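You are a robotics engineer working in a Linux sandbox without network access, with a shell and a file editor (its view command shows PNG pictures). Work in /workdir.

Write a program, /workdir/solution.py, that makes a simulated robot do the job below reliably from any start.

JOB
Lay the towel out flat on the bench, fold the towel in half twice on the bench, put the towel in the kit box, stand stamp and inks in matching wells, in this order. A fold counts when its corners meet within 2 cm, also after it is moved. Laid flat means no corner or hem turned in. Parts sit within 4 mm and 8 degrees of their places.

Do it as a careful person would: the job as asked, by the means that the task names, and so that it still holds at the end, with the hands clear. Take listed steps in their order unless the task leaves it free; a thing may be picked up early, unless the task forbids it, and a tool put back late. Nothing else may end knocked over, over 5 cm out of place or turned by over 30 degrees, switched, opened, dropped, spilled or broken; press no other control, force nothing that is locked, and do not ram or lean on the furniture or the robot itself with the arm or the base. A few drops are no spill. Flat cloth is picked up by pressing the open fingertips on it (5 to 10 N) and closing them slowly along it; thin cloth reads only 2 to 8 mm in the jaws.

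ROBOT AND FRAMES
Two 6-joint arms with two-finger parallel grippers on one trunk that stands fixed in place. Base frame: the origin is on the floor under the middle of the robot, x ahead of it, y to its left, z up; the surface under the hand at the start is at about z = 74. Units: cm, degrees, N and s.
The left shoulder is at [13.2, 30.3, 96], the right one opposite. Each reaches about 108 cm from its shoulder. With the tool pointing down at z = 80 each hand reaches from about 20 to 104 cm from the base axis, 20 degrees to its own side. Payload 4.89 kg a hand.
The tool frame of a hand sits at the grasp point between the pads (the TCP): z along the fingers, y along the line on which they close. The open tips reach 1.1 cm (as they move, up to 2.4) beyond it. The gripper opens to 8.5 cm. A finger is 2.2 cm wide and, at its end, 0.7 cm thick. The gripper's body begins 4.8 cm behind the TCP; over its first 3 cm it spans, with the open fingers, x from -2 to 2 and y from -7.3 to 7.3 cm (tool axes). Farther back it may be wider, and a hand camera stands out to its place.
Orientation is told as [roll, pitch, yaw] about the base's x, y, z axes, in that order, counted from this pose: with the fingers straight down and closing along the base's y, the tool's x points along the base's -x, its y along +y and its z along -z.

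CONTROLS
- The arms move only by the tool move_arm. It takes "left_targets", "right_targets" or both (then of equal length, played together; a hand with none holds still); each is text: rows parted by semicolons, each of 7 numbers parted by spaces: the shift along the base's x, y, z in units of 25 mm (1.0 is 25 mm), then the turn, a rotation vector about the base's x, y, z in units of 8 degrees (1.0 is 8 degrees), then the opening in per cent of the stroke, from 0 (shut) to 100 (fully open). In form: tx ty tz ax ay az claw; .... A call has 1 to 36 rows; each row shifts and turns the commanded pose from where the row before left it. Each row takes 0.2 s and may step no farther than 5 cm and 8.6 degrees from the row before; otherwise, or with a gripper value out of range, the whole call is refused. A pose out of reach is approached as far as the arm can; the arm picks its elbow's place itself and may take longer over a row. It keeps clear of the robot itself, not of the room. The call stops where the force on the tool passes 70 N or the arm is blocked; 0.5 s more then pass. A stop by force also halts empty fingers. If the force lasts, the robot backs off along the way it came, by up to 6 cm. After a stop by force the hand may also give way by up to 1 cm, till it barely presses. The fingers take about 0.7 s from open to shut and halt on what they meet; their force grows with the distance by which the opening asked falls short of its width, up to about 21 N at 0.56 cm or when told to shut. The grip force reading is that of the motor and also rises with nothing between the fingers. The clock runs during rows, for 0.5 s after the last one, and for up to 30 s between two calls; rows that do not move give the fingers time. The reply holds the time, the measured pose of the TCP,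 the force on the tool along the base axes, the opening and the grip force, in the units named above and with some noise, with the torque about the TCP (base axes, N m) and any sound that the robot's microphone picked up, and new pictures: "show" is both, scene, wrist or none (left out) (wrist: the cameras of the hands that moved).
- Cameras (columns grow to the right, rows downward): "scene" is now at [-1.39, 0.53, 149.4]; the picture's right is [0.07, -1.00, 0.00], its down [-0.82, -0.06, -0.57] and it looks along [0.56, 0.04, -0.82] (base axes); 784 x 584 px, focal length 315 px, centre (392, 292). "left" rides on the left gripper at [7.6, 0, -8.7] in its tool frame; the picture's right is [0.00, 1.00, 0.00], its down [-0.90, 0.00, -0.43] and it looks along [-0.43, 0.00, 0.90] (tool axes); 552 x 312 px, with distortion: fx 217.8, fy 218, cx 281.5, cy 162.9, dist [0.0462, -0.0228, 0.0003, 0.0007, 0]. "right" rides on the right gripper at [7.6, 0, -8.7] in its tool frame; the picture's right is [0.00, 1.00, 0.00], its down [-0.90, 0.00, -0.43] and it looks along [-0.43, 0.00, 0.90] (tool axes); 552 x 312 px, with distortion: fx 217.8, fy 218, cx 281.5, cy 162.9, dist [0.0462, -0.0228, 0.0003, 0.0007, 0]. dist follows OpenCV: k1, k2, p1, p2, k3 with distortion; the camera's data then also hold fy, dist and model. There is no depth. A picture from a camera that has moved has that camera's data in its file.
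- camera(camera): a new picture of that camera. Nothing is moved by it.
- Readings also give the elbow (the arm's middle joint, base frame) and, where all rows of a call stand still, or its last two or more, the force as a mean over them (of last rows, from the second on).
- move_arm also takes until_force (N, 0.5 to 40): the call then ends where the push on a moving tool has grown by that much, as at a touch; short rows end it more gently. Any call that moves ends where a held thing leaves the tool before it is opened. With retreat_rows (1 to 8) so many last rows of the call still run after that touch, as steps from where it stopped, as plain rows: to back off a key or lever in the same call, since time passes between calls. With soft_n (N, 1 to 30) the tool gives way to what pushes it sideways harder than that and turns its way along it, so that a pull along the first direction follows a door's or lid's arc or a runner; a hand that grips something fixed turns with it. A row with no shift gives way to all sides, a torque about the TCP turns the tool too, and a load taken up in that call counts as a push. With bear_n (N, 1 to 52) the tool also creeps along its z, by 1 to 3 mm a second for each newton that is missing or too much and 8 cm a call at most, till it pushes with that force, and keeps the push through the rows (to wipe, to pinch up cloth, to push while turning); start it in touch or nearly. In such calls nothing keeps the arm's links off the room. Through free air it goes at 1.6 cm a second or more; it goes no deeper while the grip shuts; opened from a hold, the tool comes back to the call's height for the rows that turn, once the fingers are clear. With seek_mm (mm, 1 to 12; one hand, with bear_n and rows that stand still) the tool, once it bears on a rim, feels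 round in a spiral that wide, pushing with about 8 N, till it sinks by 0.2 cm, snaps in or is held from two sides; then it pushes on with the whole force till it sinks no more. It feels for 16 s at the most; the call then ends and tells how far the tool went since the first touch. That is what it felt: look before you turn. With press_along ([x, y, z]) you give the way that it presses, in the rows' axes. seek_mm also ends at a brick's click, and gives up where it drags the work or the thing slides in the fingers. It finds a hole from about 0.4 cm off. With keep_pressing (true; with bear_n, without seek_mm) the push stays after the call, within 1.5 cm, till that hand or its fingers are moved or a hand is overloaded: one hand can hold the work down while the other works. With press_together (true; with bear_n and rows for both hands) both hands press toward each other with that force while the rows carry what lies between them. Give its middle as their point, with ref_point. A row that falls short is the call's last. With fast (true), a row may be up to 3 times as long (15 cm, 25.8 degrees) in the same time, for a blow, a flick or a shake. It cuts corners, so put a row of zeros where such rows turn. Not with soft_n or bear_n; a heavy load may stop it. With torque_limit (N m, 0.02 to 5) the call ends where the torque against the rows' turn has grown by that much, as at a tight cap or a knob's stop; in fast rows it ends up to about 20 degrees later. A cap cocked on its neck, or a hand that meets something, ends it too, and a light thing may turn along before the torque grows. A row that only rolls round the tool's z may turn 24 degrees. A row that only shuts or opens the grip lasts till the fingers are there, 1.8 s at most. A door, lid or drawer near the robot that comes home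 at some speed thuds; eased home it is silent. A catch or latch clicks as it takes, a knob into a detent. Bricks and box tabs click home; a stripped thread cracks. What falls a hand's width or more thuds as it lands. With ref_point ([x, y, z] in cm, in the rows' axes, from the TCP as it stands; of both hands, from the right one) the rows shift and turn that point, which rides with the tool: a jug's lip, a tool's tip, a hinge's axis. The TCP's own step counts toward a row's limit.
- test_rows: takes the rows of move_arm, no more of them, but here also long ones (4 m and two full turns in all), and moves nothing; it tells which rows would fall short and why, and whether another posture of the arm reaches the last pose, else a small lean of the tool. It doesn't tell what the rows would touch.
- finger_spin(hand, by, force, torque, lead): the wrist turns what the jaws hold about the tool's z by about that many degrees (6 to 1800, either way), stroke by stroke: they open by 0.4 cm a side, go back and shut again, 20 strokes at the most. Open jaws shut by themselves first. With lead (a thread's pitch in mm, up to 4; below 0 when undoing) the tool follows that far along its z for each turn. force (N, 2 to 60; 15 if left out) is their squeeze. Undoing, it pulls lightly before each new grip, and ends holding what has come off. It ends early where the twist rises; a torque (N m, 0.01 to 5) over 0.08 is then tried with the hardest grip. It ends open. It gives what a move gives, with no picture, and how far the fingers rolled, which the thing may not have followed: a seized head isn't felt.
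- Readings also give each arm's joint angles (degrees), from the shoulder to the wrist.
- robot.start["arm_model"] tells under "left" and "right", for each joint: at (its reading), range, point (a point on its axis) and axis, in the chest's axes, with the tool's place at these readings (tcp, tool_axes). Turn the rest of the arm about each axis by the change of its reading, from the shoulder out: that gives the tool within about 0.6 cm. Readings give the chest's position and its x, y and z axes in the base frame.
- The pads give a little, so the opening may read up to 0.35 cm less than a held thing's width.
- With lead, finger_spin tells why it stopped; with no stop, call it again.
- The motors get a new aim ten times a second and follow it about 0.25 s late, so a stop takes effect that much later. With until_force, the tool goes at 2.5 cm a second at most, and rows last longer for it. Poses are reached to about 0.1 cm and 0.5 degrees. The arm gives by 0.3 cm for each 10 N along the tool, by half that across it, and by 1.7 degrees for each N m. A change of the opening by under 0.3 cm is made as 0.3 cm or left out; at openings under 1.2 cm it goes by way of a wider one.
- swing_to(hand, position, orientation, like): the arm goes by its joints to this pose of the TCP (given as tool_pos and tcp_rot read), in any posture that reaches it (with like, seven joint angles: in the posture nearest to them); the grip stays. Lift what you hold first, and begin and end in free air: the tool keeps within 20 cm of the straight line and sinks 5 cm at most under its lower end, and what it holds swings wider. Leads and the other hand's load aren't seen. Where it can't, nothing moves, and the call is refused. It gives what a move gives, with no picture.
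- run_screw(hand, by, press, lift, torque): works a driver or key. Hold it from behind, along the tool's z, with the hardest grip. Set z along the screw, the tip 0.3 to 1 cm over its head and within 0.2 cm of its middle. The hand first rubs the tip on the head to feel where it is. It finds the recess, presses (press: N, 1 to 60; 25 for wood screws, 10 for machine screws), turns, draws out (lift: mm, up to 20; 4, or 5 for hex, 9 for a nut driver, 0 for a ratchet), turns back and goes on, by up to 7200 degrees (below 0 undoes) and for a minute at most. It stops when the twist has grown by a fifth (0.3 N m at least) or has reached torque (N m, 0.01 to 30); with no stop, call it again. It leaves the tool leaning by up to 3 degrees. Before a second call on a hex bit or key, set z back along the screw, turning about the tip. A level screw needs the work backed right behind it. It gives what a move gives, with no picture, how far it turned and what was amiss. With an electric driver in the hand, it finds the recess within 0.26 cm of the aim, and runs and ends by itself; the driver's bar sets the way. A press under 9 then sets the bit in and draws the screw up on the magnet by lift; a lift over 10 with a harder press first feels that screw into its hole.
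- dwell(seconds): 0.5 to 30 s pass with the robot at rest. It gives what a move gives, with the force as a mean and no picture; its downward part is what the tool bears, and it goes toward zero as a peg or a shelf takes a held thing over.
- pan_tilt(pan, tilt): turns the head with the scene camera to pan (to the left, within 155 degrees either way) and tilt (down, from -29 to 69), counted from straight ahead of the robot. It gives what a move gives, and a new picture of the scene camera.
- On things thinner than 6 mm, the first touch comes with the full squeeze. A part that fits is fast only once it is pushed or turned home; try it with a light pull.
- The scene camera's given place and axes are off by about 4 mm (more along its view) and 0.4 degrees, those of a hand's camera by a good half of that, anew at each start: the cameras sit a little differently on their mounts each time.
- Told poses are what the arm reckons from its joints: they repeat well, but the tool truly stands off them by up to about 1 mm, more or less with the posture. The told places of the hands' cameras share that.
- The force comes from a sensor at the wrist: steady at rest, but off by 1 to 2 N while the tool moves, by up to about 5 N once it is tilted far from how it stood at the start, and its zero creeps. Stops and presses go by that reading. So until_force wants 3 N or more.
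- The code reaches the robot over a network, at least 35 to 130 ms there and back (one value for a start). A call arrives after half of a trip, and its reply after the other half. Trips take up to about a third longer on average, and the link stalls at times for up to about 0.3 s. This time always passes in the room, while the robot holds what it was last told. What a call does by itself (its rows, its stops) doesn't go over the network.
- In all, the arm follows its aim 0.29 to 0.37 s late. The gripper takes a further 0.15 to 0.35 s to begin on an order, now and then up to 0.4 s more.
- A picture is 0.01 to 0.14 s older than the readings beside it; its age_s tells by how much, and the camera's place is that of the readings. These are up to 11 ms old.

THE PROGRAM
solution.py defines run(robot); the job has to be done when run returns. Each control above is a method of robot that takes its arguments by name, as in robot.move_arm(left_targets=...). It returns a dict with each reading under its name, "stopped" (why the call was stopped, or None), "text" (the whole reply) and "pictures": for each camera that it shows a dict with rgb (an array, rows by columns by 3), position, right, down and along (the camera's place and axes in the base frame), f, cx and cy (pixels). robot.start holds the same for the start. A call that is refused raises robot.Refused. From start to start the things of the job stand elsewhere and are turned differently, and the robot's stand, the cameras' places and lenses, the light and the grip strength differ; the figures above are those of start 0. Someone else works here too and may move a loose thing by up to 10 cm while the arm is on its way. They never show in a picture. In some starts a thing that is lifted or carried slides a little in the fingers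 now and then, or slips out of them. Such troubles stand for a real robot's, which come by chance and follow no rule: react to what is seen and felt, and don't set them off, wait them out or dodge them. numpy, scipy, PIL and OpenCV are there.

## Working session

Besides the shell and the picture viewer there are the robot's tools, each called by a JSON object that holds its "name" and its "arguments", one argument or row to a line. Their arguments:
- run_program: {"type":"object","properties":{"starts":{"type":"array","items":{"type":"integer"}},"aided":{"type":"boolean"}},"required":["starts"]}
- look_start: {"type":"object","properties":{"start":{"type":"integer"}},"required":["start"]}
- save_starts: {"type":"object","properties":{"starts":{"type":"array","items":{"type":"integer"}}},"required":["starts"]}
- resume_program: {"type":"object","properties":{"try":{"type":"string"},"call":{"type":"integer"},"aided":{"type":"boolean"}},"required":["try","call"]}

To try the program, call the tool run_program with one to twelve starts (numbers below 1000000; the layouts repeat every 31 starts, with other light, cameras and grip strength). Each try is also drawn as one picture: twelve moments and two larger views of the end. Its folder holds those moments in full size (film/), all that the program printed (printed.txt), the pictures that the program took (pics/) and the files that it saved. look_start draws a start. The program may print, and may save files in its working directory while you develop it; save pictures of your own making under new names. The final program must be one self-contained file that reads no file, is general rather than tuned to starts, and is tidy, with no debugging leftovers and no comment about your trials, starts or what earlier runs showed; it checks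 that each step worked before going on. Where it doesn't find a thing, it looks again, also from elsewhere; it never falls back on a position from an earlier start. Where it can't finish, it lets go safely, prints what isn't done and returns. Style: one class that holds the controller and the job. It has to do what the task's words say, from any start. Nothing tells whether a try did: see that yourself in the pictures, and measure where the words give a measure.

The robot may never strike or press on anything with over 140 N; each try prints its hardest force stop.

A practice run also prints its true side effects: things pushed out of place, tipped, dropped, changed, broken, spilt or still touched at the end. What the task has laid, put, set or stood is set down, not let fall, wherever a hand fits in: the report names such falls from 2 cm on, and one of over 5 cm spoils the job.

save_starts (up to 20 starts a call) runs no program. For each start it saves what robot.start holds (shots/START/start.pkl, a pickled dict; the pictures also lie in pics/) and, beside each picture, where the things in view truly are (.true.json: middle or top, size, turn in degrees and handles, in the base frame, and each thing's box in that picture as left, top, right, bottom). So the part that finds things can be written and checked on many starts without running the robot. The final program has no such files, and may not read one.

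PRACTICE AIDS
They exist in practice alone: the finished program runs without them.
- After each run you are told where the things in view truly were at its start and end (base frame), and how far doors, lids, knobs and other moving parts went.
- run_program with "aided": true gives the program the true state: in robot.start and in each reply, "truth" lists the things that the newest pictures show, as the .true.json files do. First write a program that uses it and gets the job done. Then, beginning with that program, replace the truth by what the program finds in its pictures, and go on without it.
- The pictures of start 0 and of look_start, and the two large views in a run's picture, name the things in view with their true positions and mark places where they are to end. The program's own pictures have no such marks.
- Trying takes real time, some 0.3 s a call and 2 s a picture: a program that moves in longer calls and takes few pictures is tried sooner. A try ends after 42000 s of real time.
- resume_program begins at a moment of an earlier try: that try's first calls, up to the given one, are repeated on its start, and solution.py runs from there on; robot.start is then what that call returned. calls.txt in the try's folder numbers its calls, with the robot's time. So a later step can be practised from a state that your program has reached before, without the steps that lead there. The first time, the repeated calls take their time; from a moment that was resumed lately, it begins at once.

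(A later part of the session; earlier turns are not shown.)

```bash
cd /workdir && sed -n '/def box_round/,$p' src/40_towel_see.py; for d in runs/14[0-5]_*; do s=${d##*start}; echo "$s L$((s%31)) $(grep -h '>> FLAT' $d/log.txt | head -1| cut -d' ' -f4)"; done | sort -n | awk '{a[$1" "$2]=a[$1" "$2]" "($3==""?"x":$3)} END{for(k in a) print k":"a[k]}' | sort -n | tr '\n' ';'
```

```text
    def box_round(self, shape):
        """The rectangle along an outline's sides, anticlockwise from far left, and its flaws."""
        outline = shape.outline
        rough = self.evened_corners(cv2.boxPoints(cv2.minAreaRect(np.float32(outline))))
        sides = []
        for start, end in zip(rough, np.roll(rough, -1, axis=0)):
            along = self.unit(end - start)
            way, depth = ((outline - start) @ np.column_stack([along, self.leftward(along)])).T
            own = outline[(way > 3) & (way < self.gap(start, end) - 3) & (depth < depth.max() / 2)]
            if len(own) < 10:
                return None
            sides.append(cv2.fitLine(np.float32(own), cv2.DIST_HUBER, 0.2, 0.01, 0.01).reshape(2, 2))
        corners = np.array([self.crossing(sides[i - 1], sides[i]) for i in range(4)])
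        far_left = (corners - shape.centre) @ (self.site.ahead + self.site.left)
        corners = np.roll(corners, -far_left.argmax(), axis=0)
        strays = [cv2.pointPolygonTest(np.float32(corners), tuple(point), True) for point in outline]
        return SimpleNamespace(
            corners=corners, sides=np.linalg.norm(np.roll(corners, -1, axis=0) - corners, axis=1),
            missing=np.array([np.linalg.norm(outline - corner, axis=1).min() for corner in corners]),
            stray=np.abs(strays).max())

    @staticmethod
    def evened_corners(corners):
        return corners if cv2.contourArea(corners, oriented=True) > 0 else corners[::-1]

    @staticmethod
    def crossing(first, second):
        """Where two lines, each a direction and a point, meet."""
        way = np.linalg.lstsq(np.column_stack([first[0], -second[0]]), second[1] - first[1],
                              rcond=None)[0]
        return np.array(first[1] + way[0] * first[0], float)

    def corners_of(self, shape):
        """The corners of the rectangle round an outline, as tips by side and by hand."""
        box, corners = self.box_round(shape), {NEAR: {}, FAR: {}}
        if box is None:
            raise RuntimeError("the towel has lost its shape")
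        for rank, (side, hand) in enumerate(((FAR, "left"), (NEAR, "left"),
                                             (NEAR, "right"), (FAR, "right"))):
            before, point, after = box.corners[(rank + np.arange(-1, 2)) % 4]
            aside, ahead = self.unit(point - np.roll([before, after], rank, axis=0))
            corners[side][hand] = SimpleNamespace(point=point, aside=aside, ahead=ahead,
                                                  out=self.unit(aside + ahead), hem=None,
                                                  size=box.missing[rank])
        return corners

    def misfit(self, shape, deep, wide):
        """How far an outline is from a rectangle of this size on the site: in sides, in corners."""
        box = self.box_round(shape)
        if box is None:
            return np.inf, np.inf
        return abs(box.sides - [deep, wide, deep, wide]).max(), max(box.stray, box.missing.max())

94 L1: 181 374;97 L4: x 265;108 L15: x 184 256 280 313;120 L27: x 143 195 237;125 L1: 152;151 L27: 247;156 L1: x 133 193 255 267;182 L27: 219 229 234 250 287;187 L1: 129 201 216 244 333;200 L14: x;201 L15: x 222 226 230 270 289;202 L16: x;204 L18: x x 208 313;208 L22: x x 258 276;215 L29: x x 215 228 262 272;217 L0: 159 163 249 263 263;220 L3: x 203;222 L5: x;223 L6: 200 230 244 247 310 429;224 L7: 201 202 213 321 348;226 L9: x;
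```

```bash
cd /workdir && cat > dev/v.py <<'EOF'
LAX=2.8; FLAT_BY=380; BAD=5; Dev.limit=720
def L_(j,tag):
    j.picture('scene'); k=C_(j)[j.order]; D=k[:,None]-k[None]; g=np.linalg.norm(D[...,:2],axis=2).max(); A=np.array([[*j.v,0],[*-j.u,0],[0,0,1]])
    j.rel=(k-[*k[0,:2],74.1])@A.T
    log('>> K',tag,j.n,'(hem,end,z)',str(r1(j.rel)).replace(' ',''),'| %.1f/%.1f'%(g,np.linalg.norm(D,axis=2).max()),'top %.1f'%(j.truth['towel']['top_z']-74),'w',*[j.width(h) for h in HANDS])
    return g
TOW=((1,7,0,5,20),(.75,0,0,5,30),(.4,0,0,2,30),(0,-.8,0,1.3,10),(0,0,0,1.3,30))
def _flight(j,c,b,t):
    L=KitJob.flight(j,c,b,t)
    if c.layers==1 and not DAB: L[:,4]=0
    if b.profile is TOW: L[:-5,2]=79.5; L[0,:2]+=2*j.toward(c.heading)
    return L
Dev.flight=_flight
def _release(j,op):
    if j.phase!='f1' or DAB: return KitJob.release_ridge(j,op)
    j.settle({h:j.pose(h) for h in HANDS}); j.stroke(dict.fromkeys(HANDS,j.toward(j.plan.berth.heading)),4.5,8,(4,4,1)); j.lift(HANDS,5,step=1.5); j.move({h:[j.aside(h,j.pose(h))] for h in HANDS})
Dev.release_ridge=_release
def _pc(j,poses,c):
    way,op,th=j.toward(c.heading),CREASE_BITES[4]+1.6,.4
    roll=j.roll_over(th,op); poses={h:p+[*op/2*way,0,0,*-roll*way] for h,p in poses.items()}
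    j.go({h:[j.shifted(p,z=77.5)] for h,p in poses.items()},opening=op); j.settle(poses); h=list(poses)[-1]; j.picture(h)
    j.stroke(dict.fromkeys(poses,way),0.,10,(4,9,3),th); j.picture(h); log('>> SWEPT',j.n,h,*[j.width(h) for h in poses])
Dev.pinch_crease=_pc
def _bay(j):
    B=KitJob.berths_in_bay(j)
    return [j.changed(B[0],profile=TOW)] if j.phase=='tow' else B
Dev.berths_in_bay=_bay
def wiper(j,pose,C,u,v,E,short):
    a,b=(pose[:2]-C)@u,(pose[:2]-C)@v; r=np.hypot(a,b); first=np.degrees(np.arctan2(b,a)); last=180-np.degrees(np.arcsin((2.3+short)/r)); sg=np.sign(j.leftward(u)@v); path=[]
    for s in np.linspace(0,1,19):
        al=first+s*(last-first); e=min(E,al-first+7,1.2*(last-al)+3); R=r-min(1,(1-s)*4)
        rad=j.toward(al)@[u,v]; c,z=j.toward(e)
        path.append(j.at(C+R*c*rad,74+R*z,pose[3]+s*sg*(180-np.degrees(short/r)),.65*max(e-7,0)*rad+(1-s)**3*pose[4:6]))
    return path+[j.at(C-np.sqrt(r*r-2.3**2)*u+2.3*v,75.1,pose[3]+sg*180)]
def sweeps(j,C,u,v):
    for h in HANDS:
        for p in j.stances(h,C+21.4*u,-v,2.4,4.):
            P=[j.leaned(h,q) for q in wiper(j,j.shifted(p,2*v),C,u,v,55,0)[::2]]
            tw=np.array([j.posture(h,q).twist for q in P])
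            if abs(np.diff(tw)).max()<90 and all(j.comfortable(h,q,.5) for q in P):
                yield SimpleNamespace(hand=h,pose=p,out=-v,bite=3.2,cost=np.hypot(*p[4:6])+np.hypot(*P[-1][4:6])+abs(tw).max()/20)
def scoots(j,a,b):
    T=Rotation.from_euler('z',b[2]-a[2],degrees=True).as_matrix()[:2,:2]
    for h,ahead,left,turn in product(HANDS,(0,3,6),(0,-3,3),range(0,180,30)):
        feet=abs(np.array([ahead,left]))+4.4*abs(j.toward(turn))
        if (feet>[8.,6.6]).any(): continue
        for s in list(j.dabbing_stands(h,a[:2]+ahead*j.toward(a[2])+left*j.toward(a[2]+90),j.toward(a[2]+turn),.4)):
            p=s.pose; q=j.at(b[:2]+T@(p[:2]-a[:2]),p[2],p[3]+b[2]-a[2],T@p[4:6])
            if j.manageable(h,q,p): yield SimpleNamespace(hand=h,pose=p,last=q,cost=np.hypot(*p[4:6])/10+np.hypot(ahead,left)/4+abs(p[3]-j.pose(h)[3])/300)
def scoot(j,a,b,depth=0):
    s=min(scoots(j,a,b),key=lambda s:s.cost,default=None)
    if s is None:
        if depth>1: raise RuntimeError('no scoot')
        scoot(j,a,(a+b)/2,depth+1); return scoot(j,(a+b)/2,b,depth+1)
    log('>> SCOOT',s.hand,r1(s.pose),r1(s.last))
    j.travel({s.hand:j.raised(s.pose,.9)},over=82,opening=WIDE_OPENING)
    j.play({s.hand:j.pose(s.hand)+np.outer([0,1,1],s.last-s.pose)},[5,int(max(j.gap(a,b)/2,abs(a[2]-b[2])/6))+2,1],bear_n=6,press_along=[0,0,-1]); j.lift([s.hand],7)
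def second(j,c):
    v=j.toward(c.heading+90); u=j.toward(c.heading); u=-u*np.sign(u[1]); C=c.middle-8.6*v; j.u,j.v=u,v
    k=C_(j); top=(k[:,:2]-C)@u>0; j.order=[int(np.argmax((j.inner==i)&(top==b))) for i,b in((1,0),(0,0),(0,1),(1,1))]; j.phase='w'; L_(j,'start')
    g=min(sweeps(j,C,u,v),key=lambda g:g.cost); h=g.hand
    for more in(0,.7,1.4):
        j.pinch({h:j.changed(g,pose=j.shifted(g.pose,more/2*v),bite=3.2+more)},.2); j.picture(h); log('>> FIN',j.n,h,j.width(h))
        if j.width(h)>.15: break
        j.set_jaws([h],4.)
    E=ELEV
    for n in range(3):
        p=j.pose(h); P=wiper(j,p,C,u,v,E,SHORT); j.make_way(h,P)
        j.carry({h:P[:-1]},step=1.6,ease=3); L_(j,'land E%d'%E)
        j.carry({h:P[-1:]},step=.8); gap=L_(j,'drag')
        err=j.rel[2:,0].mean()-j.rel[:2,0].mean()
        if .5<abs(err)<4: j.carry({h:[j.shifted(j.pose(h),-err*.91*v)]},step=.6); gap=L_(j,'corr')
        if gap<1.7 or n==2 or n==1 and gap<2.5: break
        j.carry({h:wiper(j,j.pose(h),C,-u,v,E,2)},step=1.6,ease=3); L_(j,'undone'); E=110-E
    j.picture(h); j.set_jaws([h],2.2); j.lift([h],6,step=1.5); j.towel_near=C-12*u+8*v
    s=j.find_towel(36); j.keep('shape%03d'%j.n,dict(outline=s.outline,truth=j.truth['towel']))
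    if L_(j,'f2.see')>7: return
    hem=np.sign(j.leftward(u)@v); c=j.crease_of(s,j.heading(u),4); j.find_box()
    if OFF is not None:
        a=np.array([*j.box_round(s).corners.mean(0),c.heading]); hd=a[2]+j.wrap(j.heading(-j.box.along)+1.4*OFF-a[2])
        goal=np.array([*j.box.bay+(18.7+OFF/6)*j.box.along+OFF*j.box.across-11.8*j.toward(hd),hd])
        if a[0]<goal[0]-12: w=np.array([goal[0]-2,j.box.bay[1]+25,hd]); scoot(j,a,w); a=w
        scoot(j,a,goal); j.towel_near=goal[:2]; s=j.find_towel(36); c=j.crease_of(s,hd,4); log('>> SLID',r1(np.array([*j.box_round(s).corners.mean(0),c.heading])-goal))
        j.u=j.toward(c.heading); j.v=hem*j.leftward(j.u); L_(j,'slid'); j.phase='tow'
    p=j.lift_and_lay(j.changed(c,hem=hem,sidestep=-.6*hem),j.pinch_crease); j.u=j.toward(p.berth.heading); j.v=hem*j.leftward(j.u)
    s=j.find_towel(36); L_(j,'bx.see'); log('>> DEPTH %.1f'%j.depth_in_bay(s.outline).min())
def folds(j,shape):
    global DABS
    j.call('pan_tilt',pan=j.heading(j.site.centre+j.box.centre),tilt=48.)
    if not DAB: DABS=[]
    second(j,j.fold_lengthwise(shape))
Dev.second_crease=lambda j,s,h:j.crease_of(s,h,2)
VARS=[('','DAB,ELEV,SHORT,OFF,CREASE_BITES[4]=%s,%s,%s,%s,%s'%x) for x in(
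(0,50,2,None,2.6),(0,60,4,None,3.4),(1,50,4,None,3.4),(1,60,2,None,2.6),(1,50,2,None,4.2),(0,50,4,0,2.6),
(0,60,2,0,3.4),(1,60,4,0,2.6),(1,50,4,10,2.6),(0,60,4,12,2.6),(1,60,2,0,3.4),(0,50,4,0,2.6))]
EOF
python3 dev/keys.py 156 182 187 120 215 125 151 223 201 97 217 224 >> dev/v.py && cat > tmp/sm.py <<'EOF'
import sys,os,time; sys.path[:0]=['.','tmp','dev']
import fake, solution as S, numpy as np
j=fake.fake(int(sys.argv[2])); j.__class__=S.Dev; j.n=0; j.idx=0; j.leg=1; j.state['time']=0; exec(S.VARS[int(sys.argv[1])][1],vars(S)); S.log=lambda *a:a[0].startswith(('>> P','>> S')) and print(*a)
p=j.plan_lift(j.crease_at(j.site.centre,j.site.angle,34.4,47.3,1)); c=j.crease_after(p); m=c.middle; print('strip',m,c.heading)
st={'h':c.heading}
j.find_towel=lambda *a:fake.shp(j,j.towel_near,j.toward(st['h']),23.6,17.2)
_s=S.scoot
def sc(j,a,b,d=0): t=time.time(); _s(j,a,b,d); st['h']=b[2]; print('t',round(time.time()-t,1))
S.scoot=sc
j.truth={'towel':dict(own_corners=[[*m+[-8.6,s*23.6],74.1] for s in(1,-1,-1,1)],top_z=75,lies_open=1)}; j.inner=np.array([1,1,0,0],bool); j.phase='f1'
j.holding=lambda:[h for h in S.HANDS if j.opening[h]==0]; j.checked=lambda s,*a:s; j.keep=lambda *a:0; j.rel=np.zeros((4,3)); S.L_=lambda *a:0; S.K_=lambda *a:0
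_c=j.go
def go(p,**k):
    _c(p,**k)
    if len(sys.argv)>3: print({h:(np.round(j.pose(h)).astype(int).tolist(),round(j.posture(h,j.pose(h)).twist)) for h in p},round(j.room_between({h:j.pose(h) for h in S.HANDS},1.)))
j.go=go
S.second(j,c)
EOF
dev/build.sh dev/harness.py dev/gaps.py dev/z.py dev/v.py && export OMP_NUM_THREADS=1 && python3 tmp/sm.py 5 1 v 2>&1 | tail -22; for a in "8 15" "9 4" "10 0" "11 7" "7 6"; do echo == $a; python3 tmp/sm.py $a 2>&1 | tail -8; done
```

```text
strip [52.1 19. ] 90.0
{'left': ([54, 40, 75, -79, 0, 0], -92)} 43
{'left': ([58, 40, 75, -90, 0, 0], -103)} 43
>> SCOOT left [52.7, 31.0, 73.2, -90.0, -0.0, 0.0] [87.3, 3.8, 73.2, -179.9, 0.0, 0.0]
t 0.6
>> SCOOT right [87.9, 3.8, 73.3, 0.1, 7.0, 0.0] [89.9, -21.2, 73.3, 0.1, 7.0, 0.0]
{'left': ([48, 56, 100, 0, 0, 0], -36)} 41
t 0.6
>> SLID [-0.0, 0.0, -0.0]
>> PLAN down [80.1, -21.2, -179.9]>[48,-21,-180] c0.9 sense 1/1 span 12.8 drop 21.0 [90,7,7,0] [-90,0,0,10]
{'right': ([80, -28, 81, 90, 0, 0], 89), 'left': ([80, -15, 81, -90, 0, -7], -62)} 3
{'right': ([78, -28, 77, 90, 5, 0], 89), 'left': ([78, -15, 78, -90, 5, -7], -61)} 3
>> SWEPT 0 left 0.45 0.45
{'left': ([80, -15, 80, -90, 0, -7], -62), 'right': ([80, -28, 80, 90, 0, 0], 89)} 3
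{'left': ([76, -15, 80, -91, 20, -7], -60), 'right': ([76, -28, 79, 90, 20, 0], 90)} 3
{'left': ([48, -15, 76, -90, 0, -7], -49), 'right': ([48, -28, 76, 90, 10, 0], 90)} 4
== 8 15
    ~~~~~~~~^^^^^
  File "/workdir/solution.py", line 2400, in second
    p=j.lift_and_lay(j.changed(c,hem=hem,sidestep=-.6*hem),j.pinch_crease); j.u=j.toward(p.berth.heading); j.v=hem*j.leftward(j.u)
  File "/workdir/solution.py", line 1723, in lift_and_lay
    plan = self.plan_lift(crease)
  File "/workdir/solution.py", line 1848, in plan_lift
    raise RuntimeError("the two hands can't carry the towel from where it lies")
RuntimeError: the two hands can't carry the towel from where it lies
== 9 4
strip [57.1 33. ] 90.0
>> SCOOT left [57.7, 45.0, 73.2, -90.0, -0.0, 0.0] [93.7, 18.6, 73.2, -162.9, 0.0, 0.0]
t 0.5
>> SCOOT left [89.9, 20.6, 73.2, -102.9, -0.0, 0.0] [91.9, 11.2, 73.2, -102.9, 0.0, 0.0]
t 0.5
>> SLID [-0.0, -0.0, 0.0]
>> PLAN down [86.9, 6.5, -162.9]>[53,-6,-180] c6.2 sense 1/1 span 12.8 drop 21.0 [90,0,0,10] [-90,-28,-10,0]
>> SWEPT 0 left 0.45 0.45
== 10 0
strip [75.3 -4.5] -90.0
>> SCOOT left [74.7, 7.5, 73.2, -0.0, 0.0, 0.0] [74.2, 23.8, 73.2, -90.0, 0.0, 0.0]
t 0.7
>> SLID [0.0, 0.0, 0.0]
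>> PLAN down [65.9, 23.8, -180.0]>[34,24,-180] c2.2 sense 1/1 span 12.8 drop 20.2 [90,0,0,-20] [-90,-7,-7,10]
>> SWEPT 0 right 0.45 0.45
== 11 7
strip [54.3 24. ] -90.0
>> SCOOT left [53.7, 36.0, 73.2, 90.0, 0.0, -0.0] [82.2, 8.8, 73.2, 0.3, 0.0, 0.0]
t 0.7
>> SCOOT right [82.8, 8.8, 73.3, 0.3, 7.0, 0.0] [84.8, -16.0, 73.3, 0.3, 7.0, 0.0]
t 0.7
>> SLID [0.0, -0.0, -0.0]
>> PLAN down [75.0, -16.1, -179.7]>[43,-16,-180] c0.9 sense 1/1 span 12.8 drop 21.0 [90,0,0,10] [-90,-7,-7,0]
>> SWEPT 0 right 0.45 0.45
== 7 6
strip [57.1 23. ] 90.0
>> SCOOT left [57.7, 32.0, 73.2, -90.0, 0.0, -0.0] [89.2, 8.5, 73.2, -179.7, 0.0, 0.0]
t 0.5
>> SCOOT right [93.1, 9.0, 73.7, 30.3, 19.9, 11.6] [95.1, -15.8, 73.7, 30.3, 19.9, 11.6]
t 0.5
>> SLID [-0.0, 0.0, 0.0]
>> PLAN down [85.0, -16.3, -179.7]>[53,-17,-180] c1.6 sense 1/1 span 12.8 drop 21.0 [90,14,14,0] [-90,0,0,10]
>> SWEPT 0 left 0.45 0.45
```

```bash
cd /workdir && sed -i '/^KEYS=/d' dev/v.py && python3 dev/keys.py 156 182 201 120 215 125 151 223 187 97 217 224 >> dev/v.py && dev/build.sh dev/harness.py dev/gaps.py dev/z.py dev/v.py && export OMP_NUM_THREADS=1 && for a in "2 15" "4 29" "8 1"; do python3 tmp/sm.py $a 2>&1 | tail -2; done
```

```text
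>> PLAN wall [67.7, 26.6, -90.0]>[84,-16,0] c3.5 sense 1/1 span 12.8 drop 20.2 [90,-21,-21,0] [90,7,7,10]
>> SWEPT 0 right 0.45 0.45
>> PLAN down [57.7, 0.4, -90.0]>[55,-46,-180] c10.8 sense 1/1 span 12.8 drop 19.4 [90,7,7,20] [-90,-14,-14,10]
>> SWEPT 0 left 0.45 0.45
>> PLAN down [81.7, -10.5, -165.9]>[48,-21,-180] c0.9 sense 1/1 span 12.8 drop 21.0 [90,0,0,10] [-90,-7,-7,0]
>> SWEPT 0 left 0.45 0.45
```

{"name": "run_program", "arguments": {
  "starts": [156,182,201,120,215,125,151,223,187,97,217,224],
  "aided": true
}}

```text
start 156: the program ran to its end; ended at 376 s after 172 calls; force stops 0; side effects: none; picture: runs/146_start156/film.png
truly, at the start (base frame, cm): towel middle [75.6, 25.4, 76.8], its own corners [[71.7, 38.5, 74.1], [82.8, 27.7, 74.1], [62.9, 14.8, 74.1], [74.1, 34.4, 78.4]], 15% lying open; bench top [82.3, -29.5, 74.0], turned -90.0 degrees; kit box top [58.8, -21.2, 74.5], turned -90.0 degrees; dot stamp middle [59.9, -47.3, 77.6], turned -177.0 degrees; red ink pot middle [66.5, -47.0, 76.9], turned -87.0 degrees; yellow ink pot middle [53.4, -47.7, 76.9], turned -87.0 degrees; green ink pot middle [46.8, -48.0, 76.9], turned -87.0 degrees; blue ink pot middle [73.1, -46.6, 76.9], turned -87.0 degrees; kit box middle [58.8, -24.5, 75.8], turned -90.0 degrees; ink tray middle [59.9, -47.3, 74.5], turned -87.0 degrees
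truly, at the end (base frame, cm): towel middle [57.2, 32.8, 74.5], its own corners [[58.5, 47.4, 74.3], [53.7, 36.6, 74.9], [52.1, 39.8, 74.1], [58.6, 46.6, 74.1]], 31% lying open; bench top [82.3, -29.5, 74.0], turned -90.0 degrees; kit box top [58.8, -21.2, 74.5], turned -90.0 degrees; dot stamp middle [59.9, -47.3, 77.6], turned -177.0 degrees; red ink pot middle [66.5, -47.0, 76.9], turned -87.0 degrees; yellow ink pot middle [53.4, -47.7, 76.9], turned -87.0 degrees; green ink pot middle [46.8, -48.0, 76.9], turned -87.0 degrees; blue ink pot middle [73.1, -46.6, 76.9], turned -87.0 degrees; kit box middle [58.8, -24.5, 75.8], turned -90.0 degrees; ink tray middle [59.9, -47.3, 74.5], turned -87.0 degrees

start 182: the program ran to its end; ended at 252 s after 109 calls; force stops 0; side effects: none; picture: runs/146_start182/film.png
truly, at the start (base frame, cm): towel middle [68.1, 37.6, 76.2], its own corners [[67.6, 50.8, 74.1], [73.5, 36.9, 74.1], [51.5, 34.9, 74.1], [74.1, 46.7, 74.1]], 20% lying open; bench top [82.3, -19.5, 74.0], turned -90.0 degrees; kit box top [58.8, -11.2, 74.5], turned -90.0 degrees; dot stamp middle [61.0, -39.8, 77.6], turned -78.0 degrees; red ink pot middle [67.8, -39.9, 76.9], turned 178.0 degrees; yellow ink pot middle [53.5, -39.3, 76.9], turned -89.0 degrees; green ink pot middle [46.9, -39.4, 76.9], turned -89.0 degrees; blue ink pot middle [73.7, -39.8, 76.9], turned 107.0 degrees; kit box middle [58.8, -14.5, 75.8], turned -90.0 degrees; ink tray middle [60.1, -39.1, 74.5], turned -89.0 degrees
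truly, at the end (base frame, cm): towel middle [54.2, 33.7, 74.3], its own corners [[53.7, 59.1, 74.1], [43.9, 12.5, 74.1], [43.2, 10.9, 74.1], [44.8, 56.3, 74.1]], 54% lying open; bench top [82.3, -19.5, 74.0], turned -90.0 degrees; kit box top [58.8, -11.2, 74.5], turned -90.0 degrees; dot stamp middle [61.0, -39.8, 77.6], turned -78.0 degrees; red ink pot middle [67.8, -39.9, 76.9], turned 178.0 degrees; yellow ink pot middle [53.5, -39.3, 76.9], turned -89.0 degrees; green ink pot middle [46.9, -39.4, 76.9], turned -89.0 degrees; blue ink pot middle [73.7, -39.8, 76.9], turned 107.0 degrees; kit box middle [58.8, -14.5, 75.8], turned -90.0 degrees; ink tray middle [60.1, -39.1, 74.5], turned -89.0 degrees

start 201: the program ran to its end; ended at 362 s after 160 calls; force stops 0; side effects: none; picture: runs/146_start201/film.png
truly, at the start (base frame, cm): towel middle [83.3, 38.6, 76.4], its own corners [[79.1, 51.1, 74.1], [89.6, 38.6, 74.1], [69.8, 28.1, 74.1], [82.5, 49.4, 75.8]], 16% lying open; bench top [97.3, -24.5, 74.0], turned -90.0 degrees; kit box top [73.8, -16.2, 74.5], turned -90.0 degrees; dot stamp middle [74.3, -44.2, 77.6], turned -176.0 degrees; red ink pot middle [80.9, -43.7, 76.9], turned -86.0 degrees; yellow ink pot middle [67.7, -44.6, 76.9], turned -86.0 degrees; green ink pot middle [61.1, -45.1, 76.9], turned -86.0 degrees; blue ink pot middle [87.5, -43.2, 76.9], turned -86.0 degrees; ink tray middle [74.3, -44.2, 74.5], turned -86.0 degrees; kit box middle [73.8, -19.5, 75.8], turned -90.0 degrees
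truly, at the end (base frame, cm): towel middle [65.6, 23.0, 74.2], its own corners [[55.8, -0.2, 74.2], [58.1, 46.6, 74.8], [57.6, 46.4, 74.3], [59.5, -0.8, 74.1]], 52% lying open; bench top [97.3, -24.5, 74.0], turned -90.0 degrees; kit box top [73.9, -16.2, 74.5], turned -90.0 degrees; kit box middle [73.9, -19.5, 75.8], turned -90.0 degrees

start 120: the program ran to its end; ended at 386 s after 197 calls; force stops 0; side effects: none; picture: runs/146_start120/film.png
truly, at the start (base frame, cm): towel middle [68.1, 37.6, 76.2], its own corners [[67.6, 50.8, 74.1], [73.5, 36.9, 74.1], [51.5, 34.9, 74.1], [74.1, 46.7, 74.1]], 20% lying open; bench top [82.3, -19.5, 74.0], turned -90.0 degrees; kit box top [58.8, -11.2, 74.5], turned -90.0 degrees; dot stamp middle [61.0, -39.8, 77.6], turned -78.0 degrees; red ink pot middle [67.8, -39.8, 76.9], turned 178.0 degrees; yellow ink pot middle [53.5, -39.3, 76.9], turned -89.0 degrees; green ink pot middle [46.9, -39.4, 76.9], turned -89.0 degrees; blue ink pot middle [73.7, -39.8, 76.9], turned 107.0 degrees; ink tray middle [60.1, -39.0, 74.5], turned -89.0 degrees; kit box middle [58.8, -14.5, 75.8], turned -90.0 degrees
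truly, at the end (base frame, cm): towel middle [64.8, 30.4, 74.4], its own corners [[76.0, 41.2, 74.1], [84.3, 11.0, 74.6], [50.8, 7.1, 74.1], [49.2, 49.9, 75.7]], 80% lying open; bench top [82.3, -19.5, 74.0], turned -90.0 degrees; kit box top [58.8, -11.2, 74.5], turned -90.0 degrees; kit box middle [58.8, -14.5, 75.8], turned -90.0 degrees

start 215: the program ran to its end; ended at 479 s after 217 calls; force stops 0; side effects: none; picture: runs/146_start215/film.png
truly, at the start (base frame, cm): towel middle [75.5, 8.5, 76.5], its own corners [[66.1, 18.9, 74.1], [80.6, 13.0, 74.1], [66.6, -3.4, 74.1], [73.0, 19.3, 76.6]], 18% lying open; bench top [87.3, -54.5, 74.0], turned -90.0 degrees; kit box top [63.8, -46.2, 74.5], turned -90.0 degrees; dot stamp middle [68.6, -71.1, 77.6], turned -175.0 degrees; red ink pot middle [76.4, -71.1, 76.9], turned -84.0 degrees; yellow ink pot middle [62.0, -71.6, 76.9], turned -85.0 degrees; green ink pot middle [55.4, -72.2, 76.9], turned -85.0 degrees; blue ink pot middle [81.7, -70.1, 76.9], turned -85.0 degrees; kit box middle [63.8, -49.5, 75.8], turned -90.0 degrees; ink tray middle [68.6, -71.1, 74.5], turned -85.0 degrees
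truly, at the end (base frame, cm): towel middle [58.9, 8.8, 74.6], its own corners [[56.1, 21.6, 74.1], [54.6, 5.7, 76.6], [48.7, 21.1, 74.6], [56.2, 21.7, 74.2]], 30% lying open; bench top [87.3, -54.5, 74.0], turned -90.0 degrees; kit box top [63.8, -46.2, 74.5], turned -90.0 degrees; dot stamp middle [68.6, -71.1, 77.6], turned -175.0 degrees; red ink pot middle [76.4, -71.1, 76.9], turned -84.0 degrees; yellow ink pot middle [62.0, -71.6, 76.9], turned -85.0 degrees; green ink pot middle [55.4, -72.2, 76.9], turned -85.0 degrees; blue ink pot middle [81.7, -70.1, 76.9], turned -85.0 degrees; kit box middle [63.8, -49.5, 75.8], turned -90.0 degrees

start 125: the program ran to its end; ended at 380 s after 161 calls; force stops 0; side effects: none; picture: runs/146_start125/film.png
truly, at the start (base frame, cm): towel middle [75.6, 25.4, 76.8], its own corners [[71.7, 38.5, 74.1], [82.8, 27.7, 74.1], [62.9, 14.8, 74.1], [74.1, 34.4, 78.4]], 15% lying open; bench top [82.3, -29.5, 74.0], turned -90.0 degrees; kit box top [58.8, -21.2, 74.5], turned -90.0 degrees; dot stamp middle [59.9, -47.3, 77.6], turned -177.0 degrees; red ink pot middle [66.5, -47.0, 76.9], turned -87.0 degrees; yellow ink pot middle [53.4, -47.7, 76.9], turned -87.0 degrees; green ink pot middle [46.8, -48.0, 76.9], turned -87.0 degrees; blue ink pot middle [73.1, -46.6, 76.9], turned -87.0 degrees; ink tray middle [59.9, -47.3, 74.5], turned -87.0 degrees; kit box middle [58.8, -24.5, 75.8], turned -90.0 degrees
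truly, at the end (base frame, cm): towel middle [55.0, 36.5, 74.5], its own corners [[43.1, 45.8, 74.1], [54.2, 50.5, 74.1], [54.7, 50.7, 74.1], [43.2, 44.3, 77.0]], 32% lying open; bench top [82.3, -29.5, 74.0], turned -90.0 degrees; kit box top [58.8, -21.2, 74.5], turned -90.0 degrees; dot stamp middle [59.9, -47.3, 77.6], turned -177.0 degrees; red ink pot middle [66.5, -47.0, 76.9], turned -87.0 degrees; yellow ink pot middle [53.4, -47.7, 76.9], turned -87.0 degrees; green ink pot middle [46.8, -48.0, 76.9], turned -87.0 degrees; blue ink pot middle [73.1, -46.6, 76.9], turned -87.0 degrees; kit box middle [58.8, -24.5, 75.8], turned -90.0 degrees; ink tray middle [59.9, -47.3, 74.5], turned -87.0 degrees

start 151: the program ran to its end; ended at 494 s after 212 calls; force stops 0; side effects: none; picture: runs/146_start151/film.png
truly, at the start (base frame, cm): towel middle [68.1, 37.6, 76.2], its own corners [[67.6, 50.8, 74.1], [73.5, 36.9, 74.1], [51.5, 34.9, 74.1], [74.1, 46.7, 74.1]], 20% lying open; bench top [82.3, -19.5, 74.0], turned -90.0 degrees; kit box top [58.8, -11.2, 74.5], turned -90.0 degrees; dot stamp middle [61.0, -39.8, 77.6], turned -78.0 degrees; red ink pot middle [67.8, -39.9, 76.9], turned 178.0 degrees; yellow ink pot middle [53.5, -39.3, 76.9], turned -89.0 degrees; green ink pot middle [46.9, -39.4, 76.9], turned -89.0 degrees; blue ink pot middle [73.7, -39.8, 76.9], turned 107.0 degrees; kit box middle [58.8, -14.5, 75.8], turned -90.0 degrees; ink tray middle [60.1, -39.1, 74.5], turned -89.0 degrees
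truly, at the end (base frame, cm): towel middle [55.5, 46.2, 74.5], its own corners [[45.2, 56.2, 74.1], [53.8, 60.4, 74.6], [53.7, 60.7, 75.0], [55.7, 45.8, 74.3]], 30% lying open; bench top [82.3, -19.5, 74.0], turned -90.0 degrees; kit box top [58.8, -11.2, 74.5], turned -90.0 degrees; dot stamp middle [61.0, -39.8, 77.6], turned -78.0 degrees; red ink pot middle [67.8, -39.9, 76.9], turned 178.0 degrees; yellow ink pot middle [53.5, -39.3, 76.9], turned -89.0 degrees; green ink pot middle [46.9, -39.4, 76.9], turned -89.0 degrees; blue ink pot middle [73.7, -39.8, 76.9], turned 107.0 degrees; ink tray middle [60.1, -39.1, 74.5], turned -89.0 degrees; kit box middle [58.8, -14.5, 75.8], turned -90.0 degrees

start 223: the program ran to its end; ended at 409 s after 179 calls; force stops 0; side effects: none; picture: runs/146_start223/film.png
truly, at the start (base frame, cm): towel middle [79.7, 32.9, 76.8], its own corners [[80.4, 46.1, 74.1], [85.2, 31.4, 74.1], [64.9, 29.6, 74.1], [82.0, 40.7, 78.9]], 17% lying open; bench top [87.3, -24.5, 74.0], turned -90.0 degrees; kit box top [63.8, -16.2, 74.5], turned -90.0 degrees; dot stamp middle [67.1, -43.4, 77.6], turned -81.0 degrees; red ink pot middle [74.3, -41.4, 76.9], turned -80.0 degrees; yellow ink pot middle [61.3, -43.8, 76.9], turned -80.0 degrees; green ink pot middle [54.8, -45.0, 76.9], turned -80.0 degrees; blue ink pot middle [80.8, -40.2, 76.9], turned -80.0 degrees; ink tray middle [67.8, -42.6, 74.5], turned -80.0 degrees; kit box middle [63.8, -19.5, 75.8], turned -90.0 degrees
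truly, at the end (base frame, cm): towel middle [60.6, 36.0, 74.5], its own corners [[47.4, 45.2, 74.4], [61.6, 48.5, 74.3], [61.0, 50.3, 74.9], [51.5, 39.2, 74.1]], 34% lying open; bench top [87.3, -24.5, 74.0], turned -90.0 degrees; kit box top [63.8, -16.2, 74.5], turned -90.0 degrees; dot stamp middle [67.1, -43.4, 77.6], turned -81.0 degrees; red ink pot middle [74.3, -41.4, 76.9], turned -80.0 degrees; yellow ink pot middle [61.3, -43.8, 76.9], turned -80.0 degrees; green ink pot middle [54.8, -45.0, 76.9], turned -80.0 degrees; blue ink pot middle [80.8, -40.2, 76.9], turned -80.0 degrees; ink tray middle [67.8, -42.6, 74.5], turned -80.0 degrees; kit box middle [63.8, -19.5, 75.8], turned -90.0 degrees

start 187: the program ran to its end; ended at 440 s after 195 calls; force stops 0; side effects: none; picture: runs/146_start187/film.png
truly, at the start (base frame, cm): towel middle [75.6, 25.4, 76.8], its own corners [[71.7, 38.5, 74.1], [82.8, 27.7, 74.1], [62.9, 14.8, 74.1], [74.1, 34.4, 78.4]], 15% lying open; bench top [82.3, -29.5, 74.0], turned -90.0 degrees; kit box top [58.8, -21.2, 74.5], turned -90.0 degrees; dot stamp middle [59.9, -47.3, 77.6], turned -177.0 degrees; red ink pot middle [66.5, -47.0, 76.9], turned -87.0 degrees; yellow ink pot middle [53.4, -47.7, 76.9], turned -87.0 degrees; green ink pot middle [46.8, -48.0, 76.9], turned -87.0 degrees; blue ink pot middle [73.1, -46.6, 76.9], turned -87.0 degrees; kit box middle [58.8, -24.5, 75.8], turned -90.0 degrees; ink tray middle [59.9, -47.3, 74.5], turned -87.0 degrees
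truly, at the end (base frame, cm): towel middle [55.6, 30.8, 74.7], its own corners [[56.9, 43.3, 74.3], [49.3, 36.0, 74.1], [45.8, 33.4, 74.7], [57.0, 43.5, 74.1]], 29% lying open; bench top [82.3, -29.5, 74.0], turned -90.0 degrees; kit box top [58.8, -21.2, 74.5], turned -90.0 degrees; dot stamp middle [59.9, -47.3, 77.6], turned -177.0 degrees; red ink pot middle [66.5, -47.0, 76.9], turned -87.0 degrees; yellow ink pot middle [53.4, -47.7, 76.9], turned -87.0 degrees; green ink pot middle [46.8, -48.0, 76.9], turned -87.0 degrees; blue ink pot middle [73.1, -46.6, 76.9], turned -87.0 degrees; kit box middle [58.8, -24.5, 75.8], turned -90.0 degrees; ink tray middle [59.9, -47.3, 74.5], turned -87.0 degrees

start 97: the program ran to its end; ended at 365 s after 151 calls; force stops 0; side effects: none; picture: runs/146_start97/film.png
truly, at the start (base frame, cm): towel middle [75.1, 41.6, 76.3], its own corners [[68.3, 52.6, 74.1], [80.9, 44.3, 74.1], [69.0, 32.4, 74.1], [69.4, 52.3, 74.3]], 17% lying open; bench top [87.3, -14.5, 74.0], turned -90.0 degrees; kit box top [63.8, -6.2, 74.5], turned -90.0 degrees; dot stamp middle [68.7, -31.5, 77.6], turned -172.0 degrees; red ink pot middle [75.2, -30.6, 76.9], turned -82.0 degrees; yellow ink pot middle [62.2, -32.5, 76.9], turned -82.0 degrees; green ink pot middle [55.6, -33.4, 76.9], turned -82.0 degrees; blue ink pot middle [81.8, -29.7, 76.9], turned -82.0 degrees; ink tray middle [68.7, -31.5, 74.5], turned -82.0 degrees; kit box middle [63.8, -9.5, 75.8], turned -90.0 degrees
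truly, at the end (base frame, cm): towel middle [59.9, 45.8, 74.5], its own corners [[59.2, 60.0, 74.3], [56.3, 48.3, 74.4], [49.5, 50.0, 74.1], [59.5, 59.7, 74.1]], 32% lying open; bench top [87.3, -14.5, 74.0], turned -90.0 degrees; kit box top [63.8, -6.2, 74.5], turned -90.0 degrees; dot stamp middle [68.7, -31.5, 77.6], turned -172.0 degrees; red ink pot middle [75.2, -30.6, 76.9], turned -82.0 degrees; yellow ink pot middle [62.2, -32.5, 76.9], turned -82.0 degrees; green ink pot middle [55.6, -33.4, 76.9], turned -82.0 degrees; blue ink pot middle [81.8, -29.7, 76.9], turned -82.0 degrees; ink tray middle [68.7, -31.5, 74.5], turned -82.0 degrees; kit box middle [63.8, -9.5, 75.8], turned -90.0 degrees

start 217: the program ran to its end; ended at 480 s after 197 calls; force stops 0; side effects: none; picture: runs/146_start217/film.png
truly, at the start (base frame, cm): towel middle [58.6, 82.1, 76.2], its own corners [[53.9, 94.4, 74.1], [63.9, 83.2, 74.1], [48.6, 74.0, 74.4], [61.6, 92.4, 74.1]], 18% lying open; bench top [67.3, 15.5, 74.0], turned -90.0 degrees; kit box top [43.8, 23.8, 74.5], turned -90.0 degrees; dot stamp middle [47.8, -0.6, 77.6], turned -175.0 degrees; red ink pot middle [54.4, -0.1, 76.9], turned -85.0 degrees; yellow ink pot middle [41.2, -1.1, 76.9], turned -85.0 degrees; green ink pot middle [34.6, -1.6, 76.9], turned -85.0 degrees; blue ink pot middle [60.9, 0.5, 76.9], turned -85.0 degrees; ink tray middle [47.8, -0.6, 74.5], turned -85.0 degrees; kit box middle [43.8, 20.5, 75.8], turned -90.0 degrees
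truly, at the end (base frame, cm): towel middle [75.2, 12.0, 74.4], its own corners [[79.1, 25.7, 74.7], [80.1, 13.8, 74.4], [86.6, 21.6, 74.1], [79.2, 25.4, 74.3]], 31% lying open; bench top [67.3, 15.5, 74.0], turned -90.0 degrees; kit box top [43.8, 23.8, 74.5], turned -90.0 degrees; dot stamp middle [47.8, -0.6, 77.6], turned -175.0 degrees; red ink pot middle [54.4, -0.1, 76.9], turned -85.0 degrees; yellow ink pot middle [41.2, -1.1, 76.9], turned -85.0 degrees; green ink pot middle [34.6, -1.6, 76.9], turned -85.0 degrees; blue ink pot middle [60.9, 0.5, 76.9], turned -85.0 degrees; yellow t-shirt middle [62.0, -42.5, 76.2], its own corners (two of the hem, then the upper outer ends) [[56.9, -44.8, 74.3], [62.4, -41.9, 74.2], [65.2, -48.7, 74.1], [57.6, -31.0, 74.1]], the middle of its top edge [66.5, -39.0, 74.2], 22% lying open; kit box middle [43.8, 20.5, 75.8], turned -90.0 degrees; ink tray middle [47.8, -0.6, 74.5], turned -85.0 degrees

start 224: the program ran to its end; ended at 393 s after 165 calls; force stops 0; side effects: none; picture: runs/146_start224/film.png
truly, at the start (base frame, cm): towel middle [60.6, 33.3, 76.6], its own corners [[58.7, 46.6, 74.1], [66.7, 32.7, 74.1], [50.8, 26.0, 74.1], [65.0, 42.6, 76.1]], 16% lying open; bench top [77.3, -24.5, 74.0], turned -90.0 degrees; kit box top [53.8, -16.2, 74.5], turned -90.0 degrees; dot stamp middle [56.8, -43.5, 77.6], turned -176.0 degrees; red ink pot middle [63.4, -43.1, 76.9], turned -86.0 degrees; yellow ink pot middle [50.2, -44.0, 76.9], turned -86.0 degrees; green ink pot middle [43.7, -44.5, 76.9], turned -86.0 degrees; blue ink pot middle [70.0, -42.6, 76.9], turned -86.0 degrees; ink tray middle [56.8, -43.5, 74.5], turned -86.0 degrees; kit box middle [53.8, -19.5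, 75.8], turned -90.0 degrees
truly, at the end (base frame, cm): towel middle [49.3, 38.6, 74.5], its own corners [[55.8, 45.2, 74.1], [47.9, 52.5, 74.1], [48.1, 52.9, 74.2], [53.9, 44.2, 74.1]], 33% lying open; bench top [77.3, -24.5, 74.0], turned -90.0 degrees; kit box top [53.8, -16.2, 74.5], turned -90.0 degrees; dot stamp middle [56.8, -43.5, 77.6], turned -176.0 degrees; red ink pot middle [63.4, -43.1, 76.9], turned -86.0 degrees; yellow ink pot middle [50.2, -44.0, 76.9], turned -86.0 degrees; green ink pot middle [43.7, -44.5, 76.9], turned -86.0 degrees; blue ink pot middle [70.0, -42.6, 76.9], turned -86.0 degrees; ink tray middle [56.8, -43.5, 74.5], turned -86.0 degrees; kit box middle [53.8, -19.5, 75.8], turned -90.0 degrees
```

```bash
cd /workdir && for d in runs/146_*; do echo "== ${d##*start}"; grep -h -E ">> (VAR|K |FIN|ERR|FLAT)" $d/log.txt | grep -v -E "f1.see|f2.see|land" | cut -c4-150 | sed 's/(hem,end,z) //; s/top.* w/w/' | head -6; done
```

```text
== 120
VAR 3
ERR late
== 125
VAR 5
FLAT 101 217
K start 126 [[0.0,0.0,0.0],[0.5,-0.5,0.0],[0.8,-47.3,0.4],[0.2,-47.2,0.0]] | 47.3/47.3 w 8.48 8.48
FIN 132 left 0.25
K drag 137 [[0.0,0.0,0.0],[0.5,-0.3,0.0],[4.9,-2.6,0.0],[6.0,-4.5,0.3]] | 7.5/7.5 w 0.39 8.48
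K undone 140 [[0.0,0.0,0.0],[0.5,-0.3,0.1],[5.5,-47.6,0.0],[0.3,-42.6,0.0]] | 47.9/47.9 w 0.25 8.48
== 151
VAR 6
FLAT 150 339
K start 175 [[0.0,0.0,0.6],[0.4,0.2,0.9],[0.2,-46.3,1.3],[-0.1,-47.0,0.0]] | 47.2/47.2 w 8.48 8.51
FIN 181 left 0.26
K drag 186 [[0.0,0.0,0.6],[0.1,0.3,0.8],[-5.5,-9.7,0.2],[-4.5,-8.5,0.2]] | 11.5/11.5 w 0.26 8.51
K undone 189 [[0.0,0.0,0.5],[0.2,0.3,0.7],[-9.8,-34.0,0.2],[2.9,-47.2,0.0]] | 47.6/47.6 w 0.26 8.51
== 156
VAR 0
FLAT 106 210
K start 131 [[0.0,0.0,0.0],[0.5,0.6,0.1],[-0.2,-46.4,1.2],[-0.6,-47.2,0.0]] | 47.8/47.8 w 8.47 8.47
FIN 137 left 0.23
K drag 142 [[0.0,0.0,0.0],[0.4,0.6,0.1],[1.0,-3.1,0.0],[3.4,-2.2,1.4]] | 4.1/4.3 w 0.23 8.47
K corr 144 [[0.0,0.0,0.0],[0.4,0.7,0.1],[1.3,-3.0,0.0],[3.5,-1.8,1.4]] | 4.0/4.2 w 0.23 8.47
== 182
VAR 1
FLAT 87 180
ERR 109 truly bad
== 187
VAR 8
FLAT 116 233
K start 146 [[0.0,0.0,0.0],[0.1,-0.2,0.2],[-0.1,-46.7,1.3],[0.1,-47.0,0.0]] | 47.0/47.0 w 8.47 8.51
FIN 152 left 0.0
FIN 158 left 0.0
FIN 164 left 0.25
== 201
VAR 2
FLAT 131 277
ERR 160 the towel's corners don't meet
== 215
VAR 4
FLAT 143 293
K start 173 [[0.0,0.0,0.0],[-0.2,-0.1,0.8],[-1.1,-46.9,0.2],[-1.1,-47.2,0.0]] | 47.2/47.2 w 8.51 8.28
FIN 178 right 0.0
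FIN 184 right 0.23
K drag 190 [[0.0,0.0,0.0],[-0.1,0.2,0.1],[2.4,2.2,0.4],[-2.2,-13.5,3.6]] | 16.3/16.6 w 8.51 0.21
== 217
VAR 10
FLAT 126 267
K start 160 [[0.0,0.0,0.1],[0.0,0.2,0.8],[0.0,-47.3,0.9],[-0.4,-47.5,0.5]] | 47.7/47.7 w 8.51 8.51
FIN 166 left 0.24
K drag 171 [[0.0,0.0,0.1],[0.0,0.3,0.7],[-7.8,-10.4,0.2],[-4.3,-5.5,0.2]] | 13.2/13.2 w 0.35 8.51
K undone 174 [[0.0,0.0,0.2],[-0.1,0.2,0.7],[3.1,-45.6,0.9],[2.7,-47.4,0.4]] | 47.7/47.7 w 0.24 8.51
== 223
VAR 7
FLAT 110 232
K start 140 [[0.0,0.0,0.3],[1.3,1.4,0.9],[1.1,-45.4,1.3],[1.4,-45.5,0.3]] | 46.9/46.9 w 8.52 8.52
FIN 146 left 0.28
K drag 151 [[0.0,0.0,0.3],[1.0,1.6,0.9],[-1.2,-8.2,0.2],[-1.1,-4.9,0.2]] | 10.0/10.1 w 0.44 8.52
K corr 153 [[0.0,0.0,0.3],[1.1,1.6,0.8],[-1.5,-8.0,0.2],[-1.3,-4.8,0.2]] | 9.9/10.0 w 0.4 8.52
== 224
VAR 11
FLAT 99 213
K start 128 [[0.0,0.0,0.0],[0.5,0.2,0.0],[0.2,-47.1,0.5],[0.0,-47.1,0.0]] | 47.3/47.3 w 8.52 8.52
FIN 134 left 0.24
K drag 139 [[0.0,0.0,0.0],[0.3,0.3,0.0],[4.5,-2.8,0.0],[5.7,-3.3,0.3]] | 6.6/6.6 w 0.24 8.52
K undone 142 [[0.0,0.0,0.0],[0.4,0.2,0.0],[4.4,-46.2,0.7],[4.3,-47.3,0.0]] | 47.7/47.7 w 0.24 8.52
== 97
VAR 9
FLAT 87 197
K start 112 [[0.0,0.0,0.0],[0.6,0.1,0.2],[0.3,-46.9,0.0],[-0.3,-47.2,0.0]] | 47.3/47.3 w 8.52 8.52
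FIN 118 left 0.24
K drag 123 [[0.0,0.0,0.0],[0.6,0.2,0.2],[-7.0,-9.7,0.2],[5.5,-3.3,0.0]] | 14.0/14.0 w 0.31 8.52
K corr 125 [[0.0,0.0,0.0],[0.6,0.2,0.2],[-7.0,-9.7,0.2],[5.4,-3.3,0.0]] | 14.0/14.0 w 0.24 8.52
```

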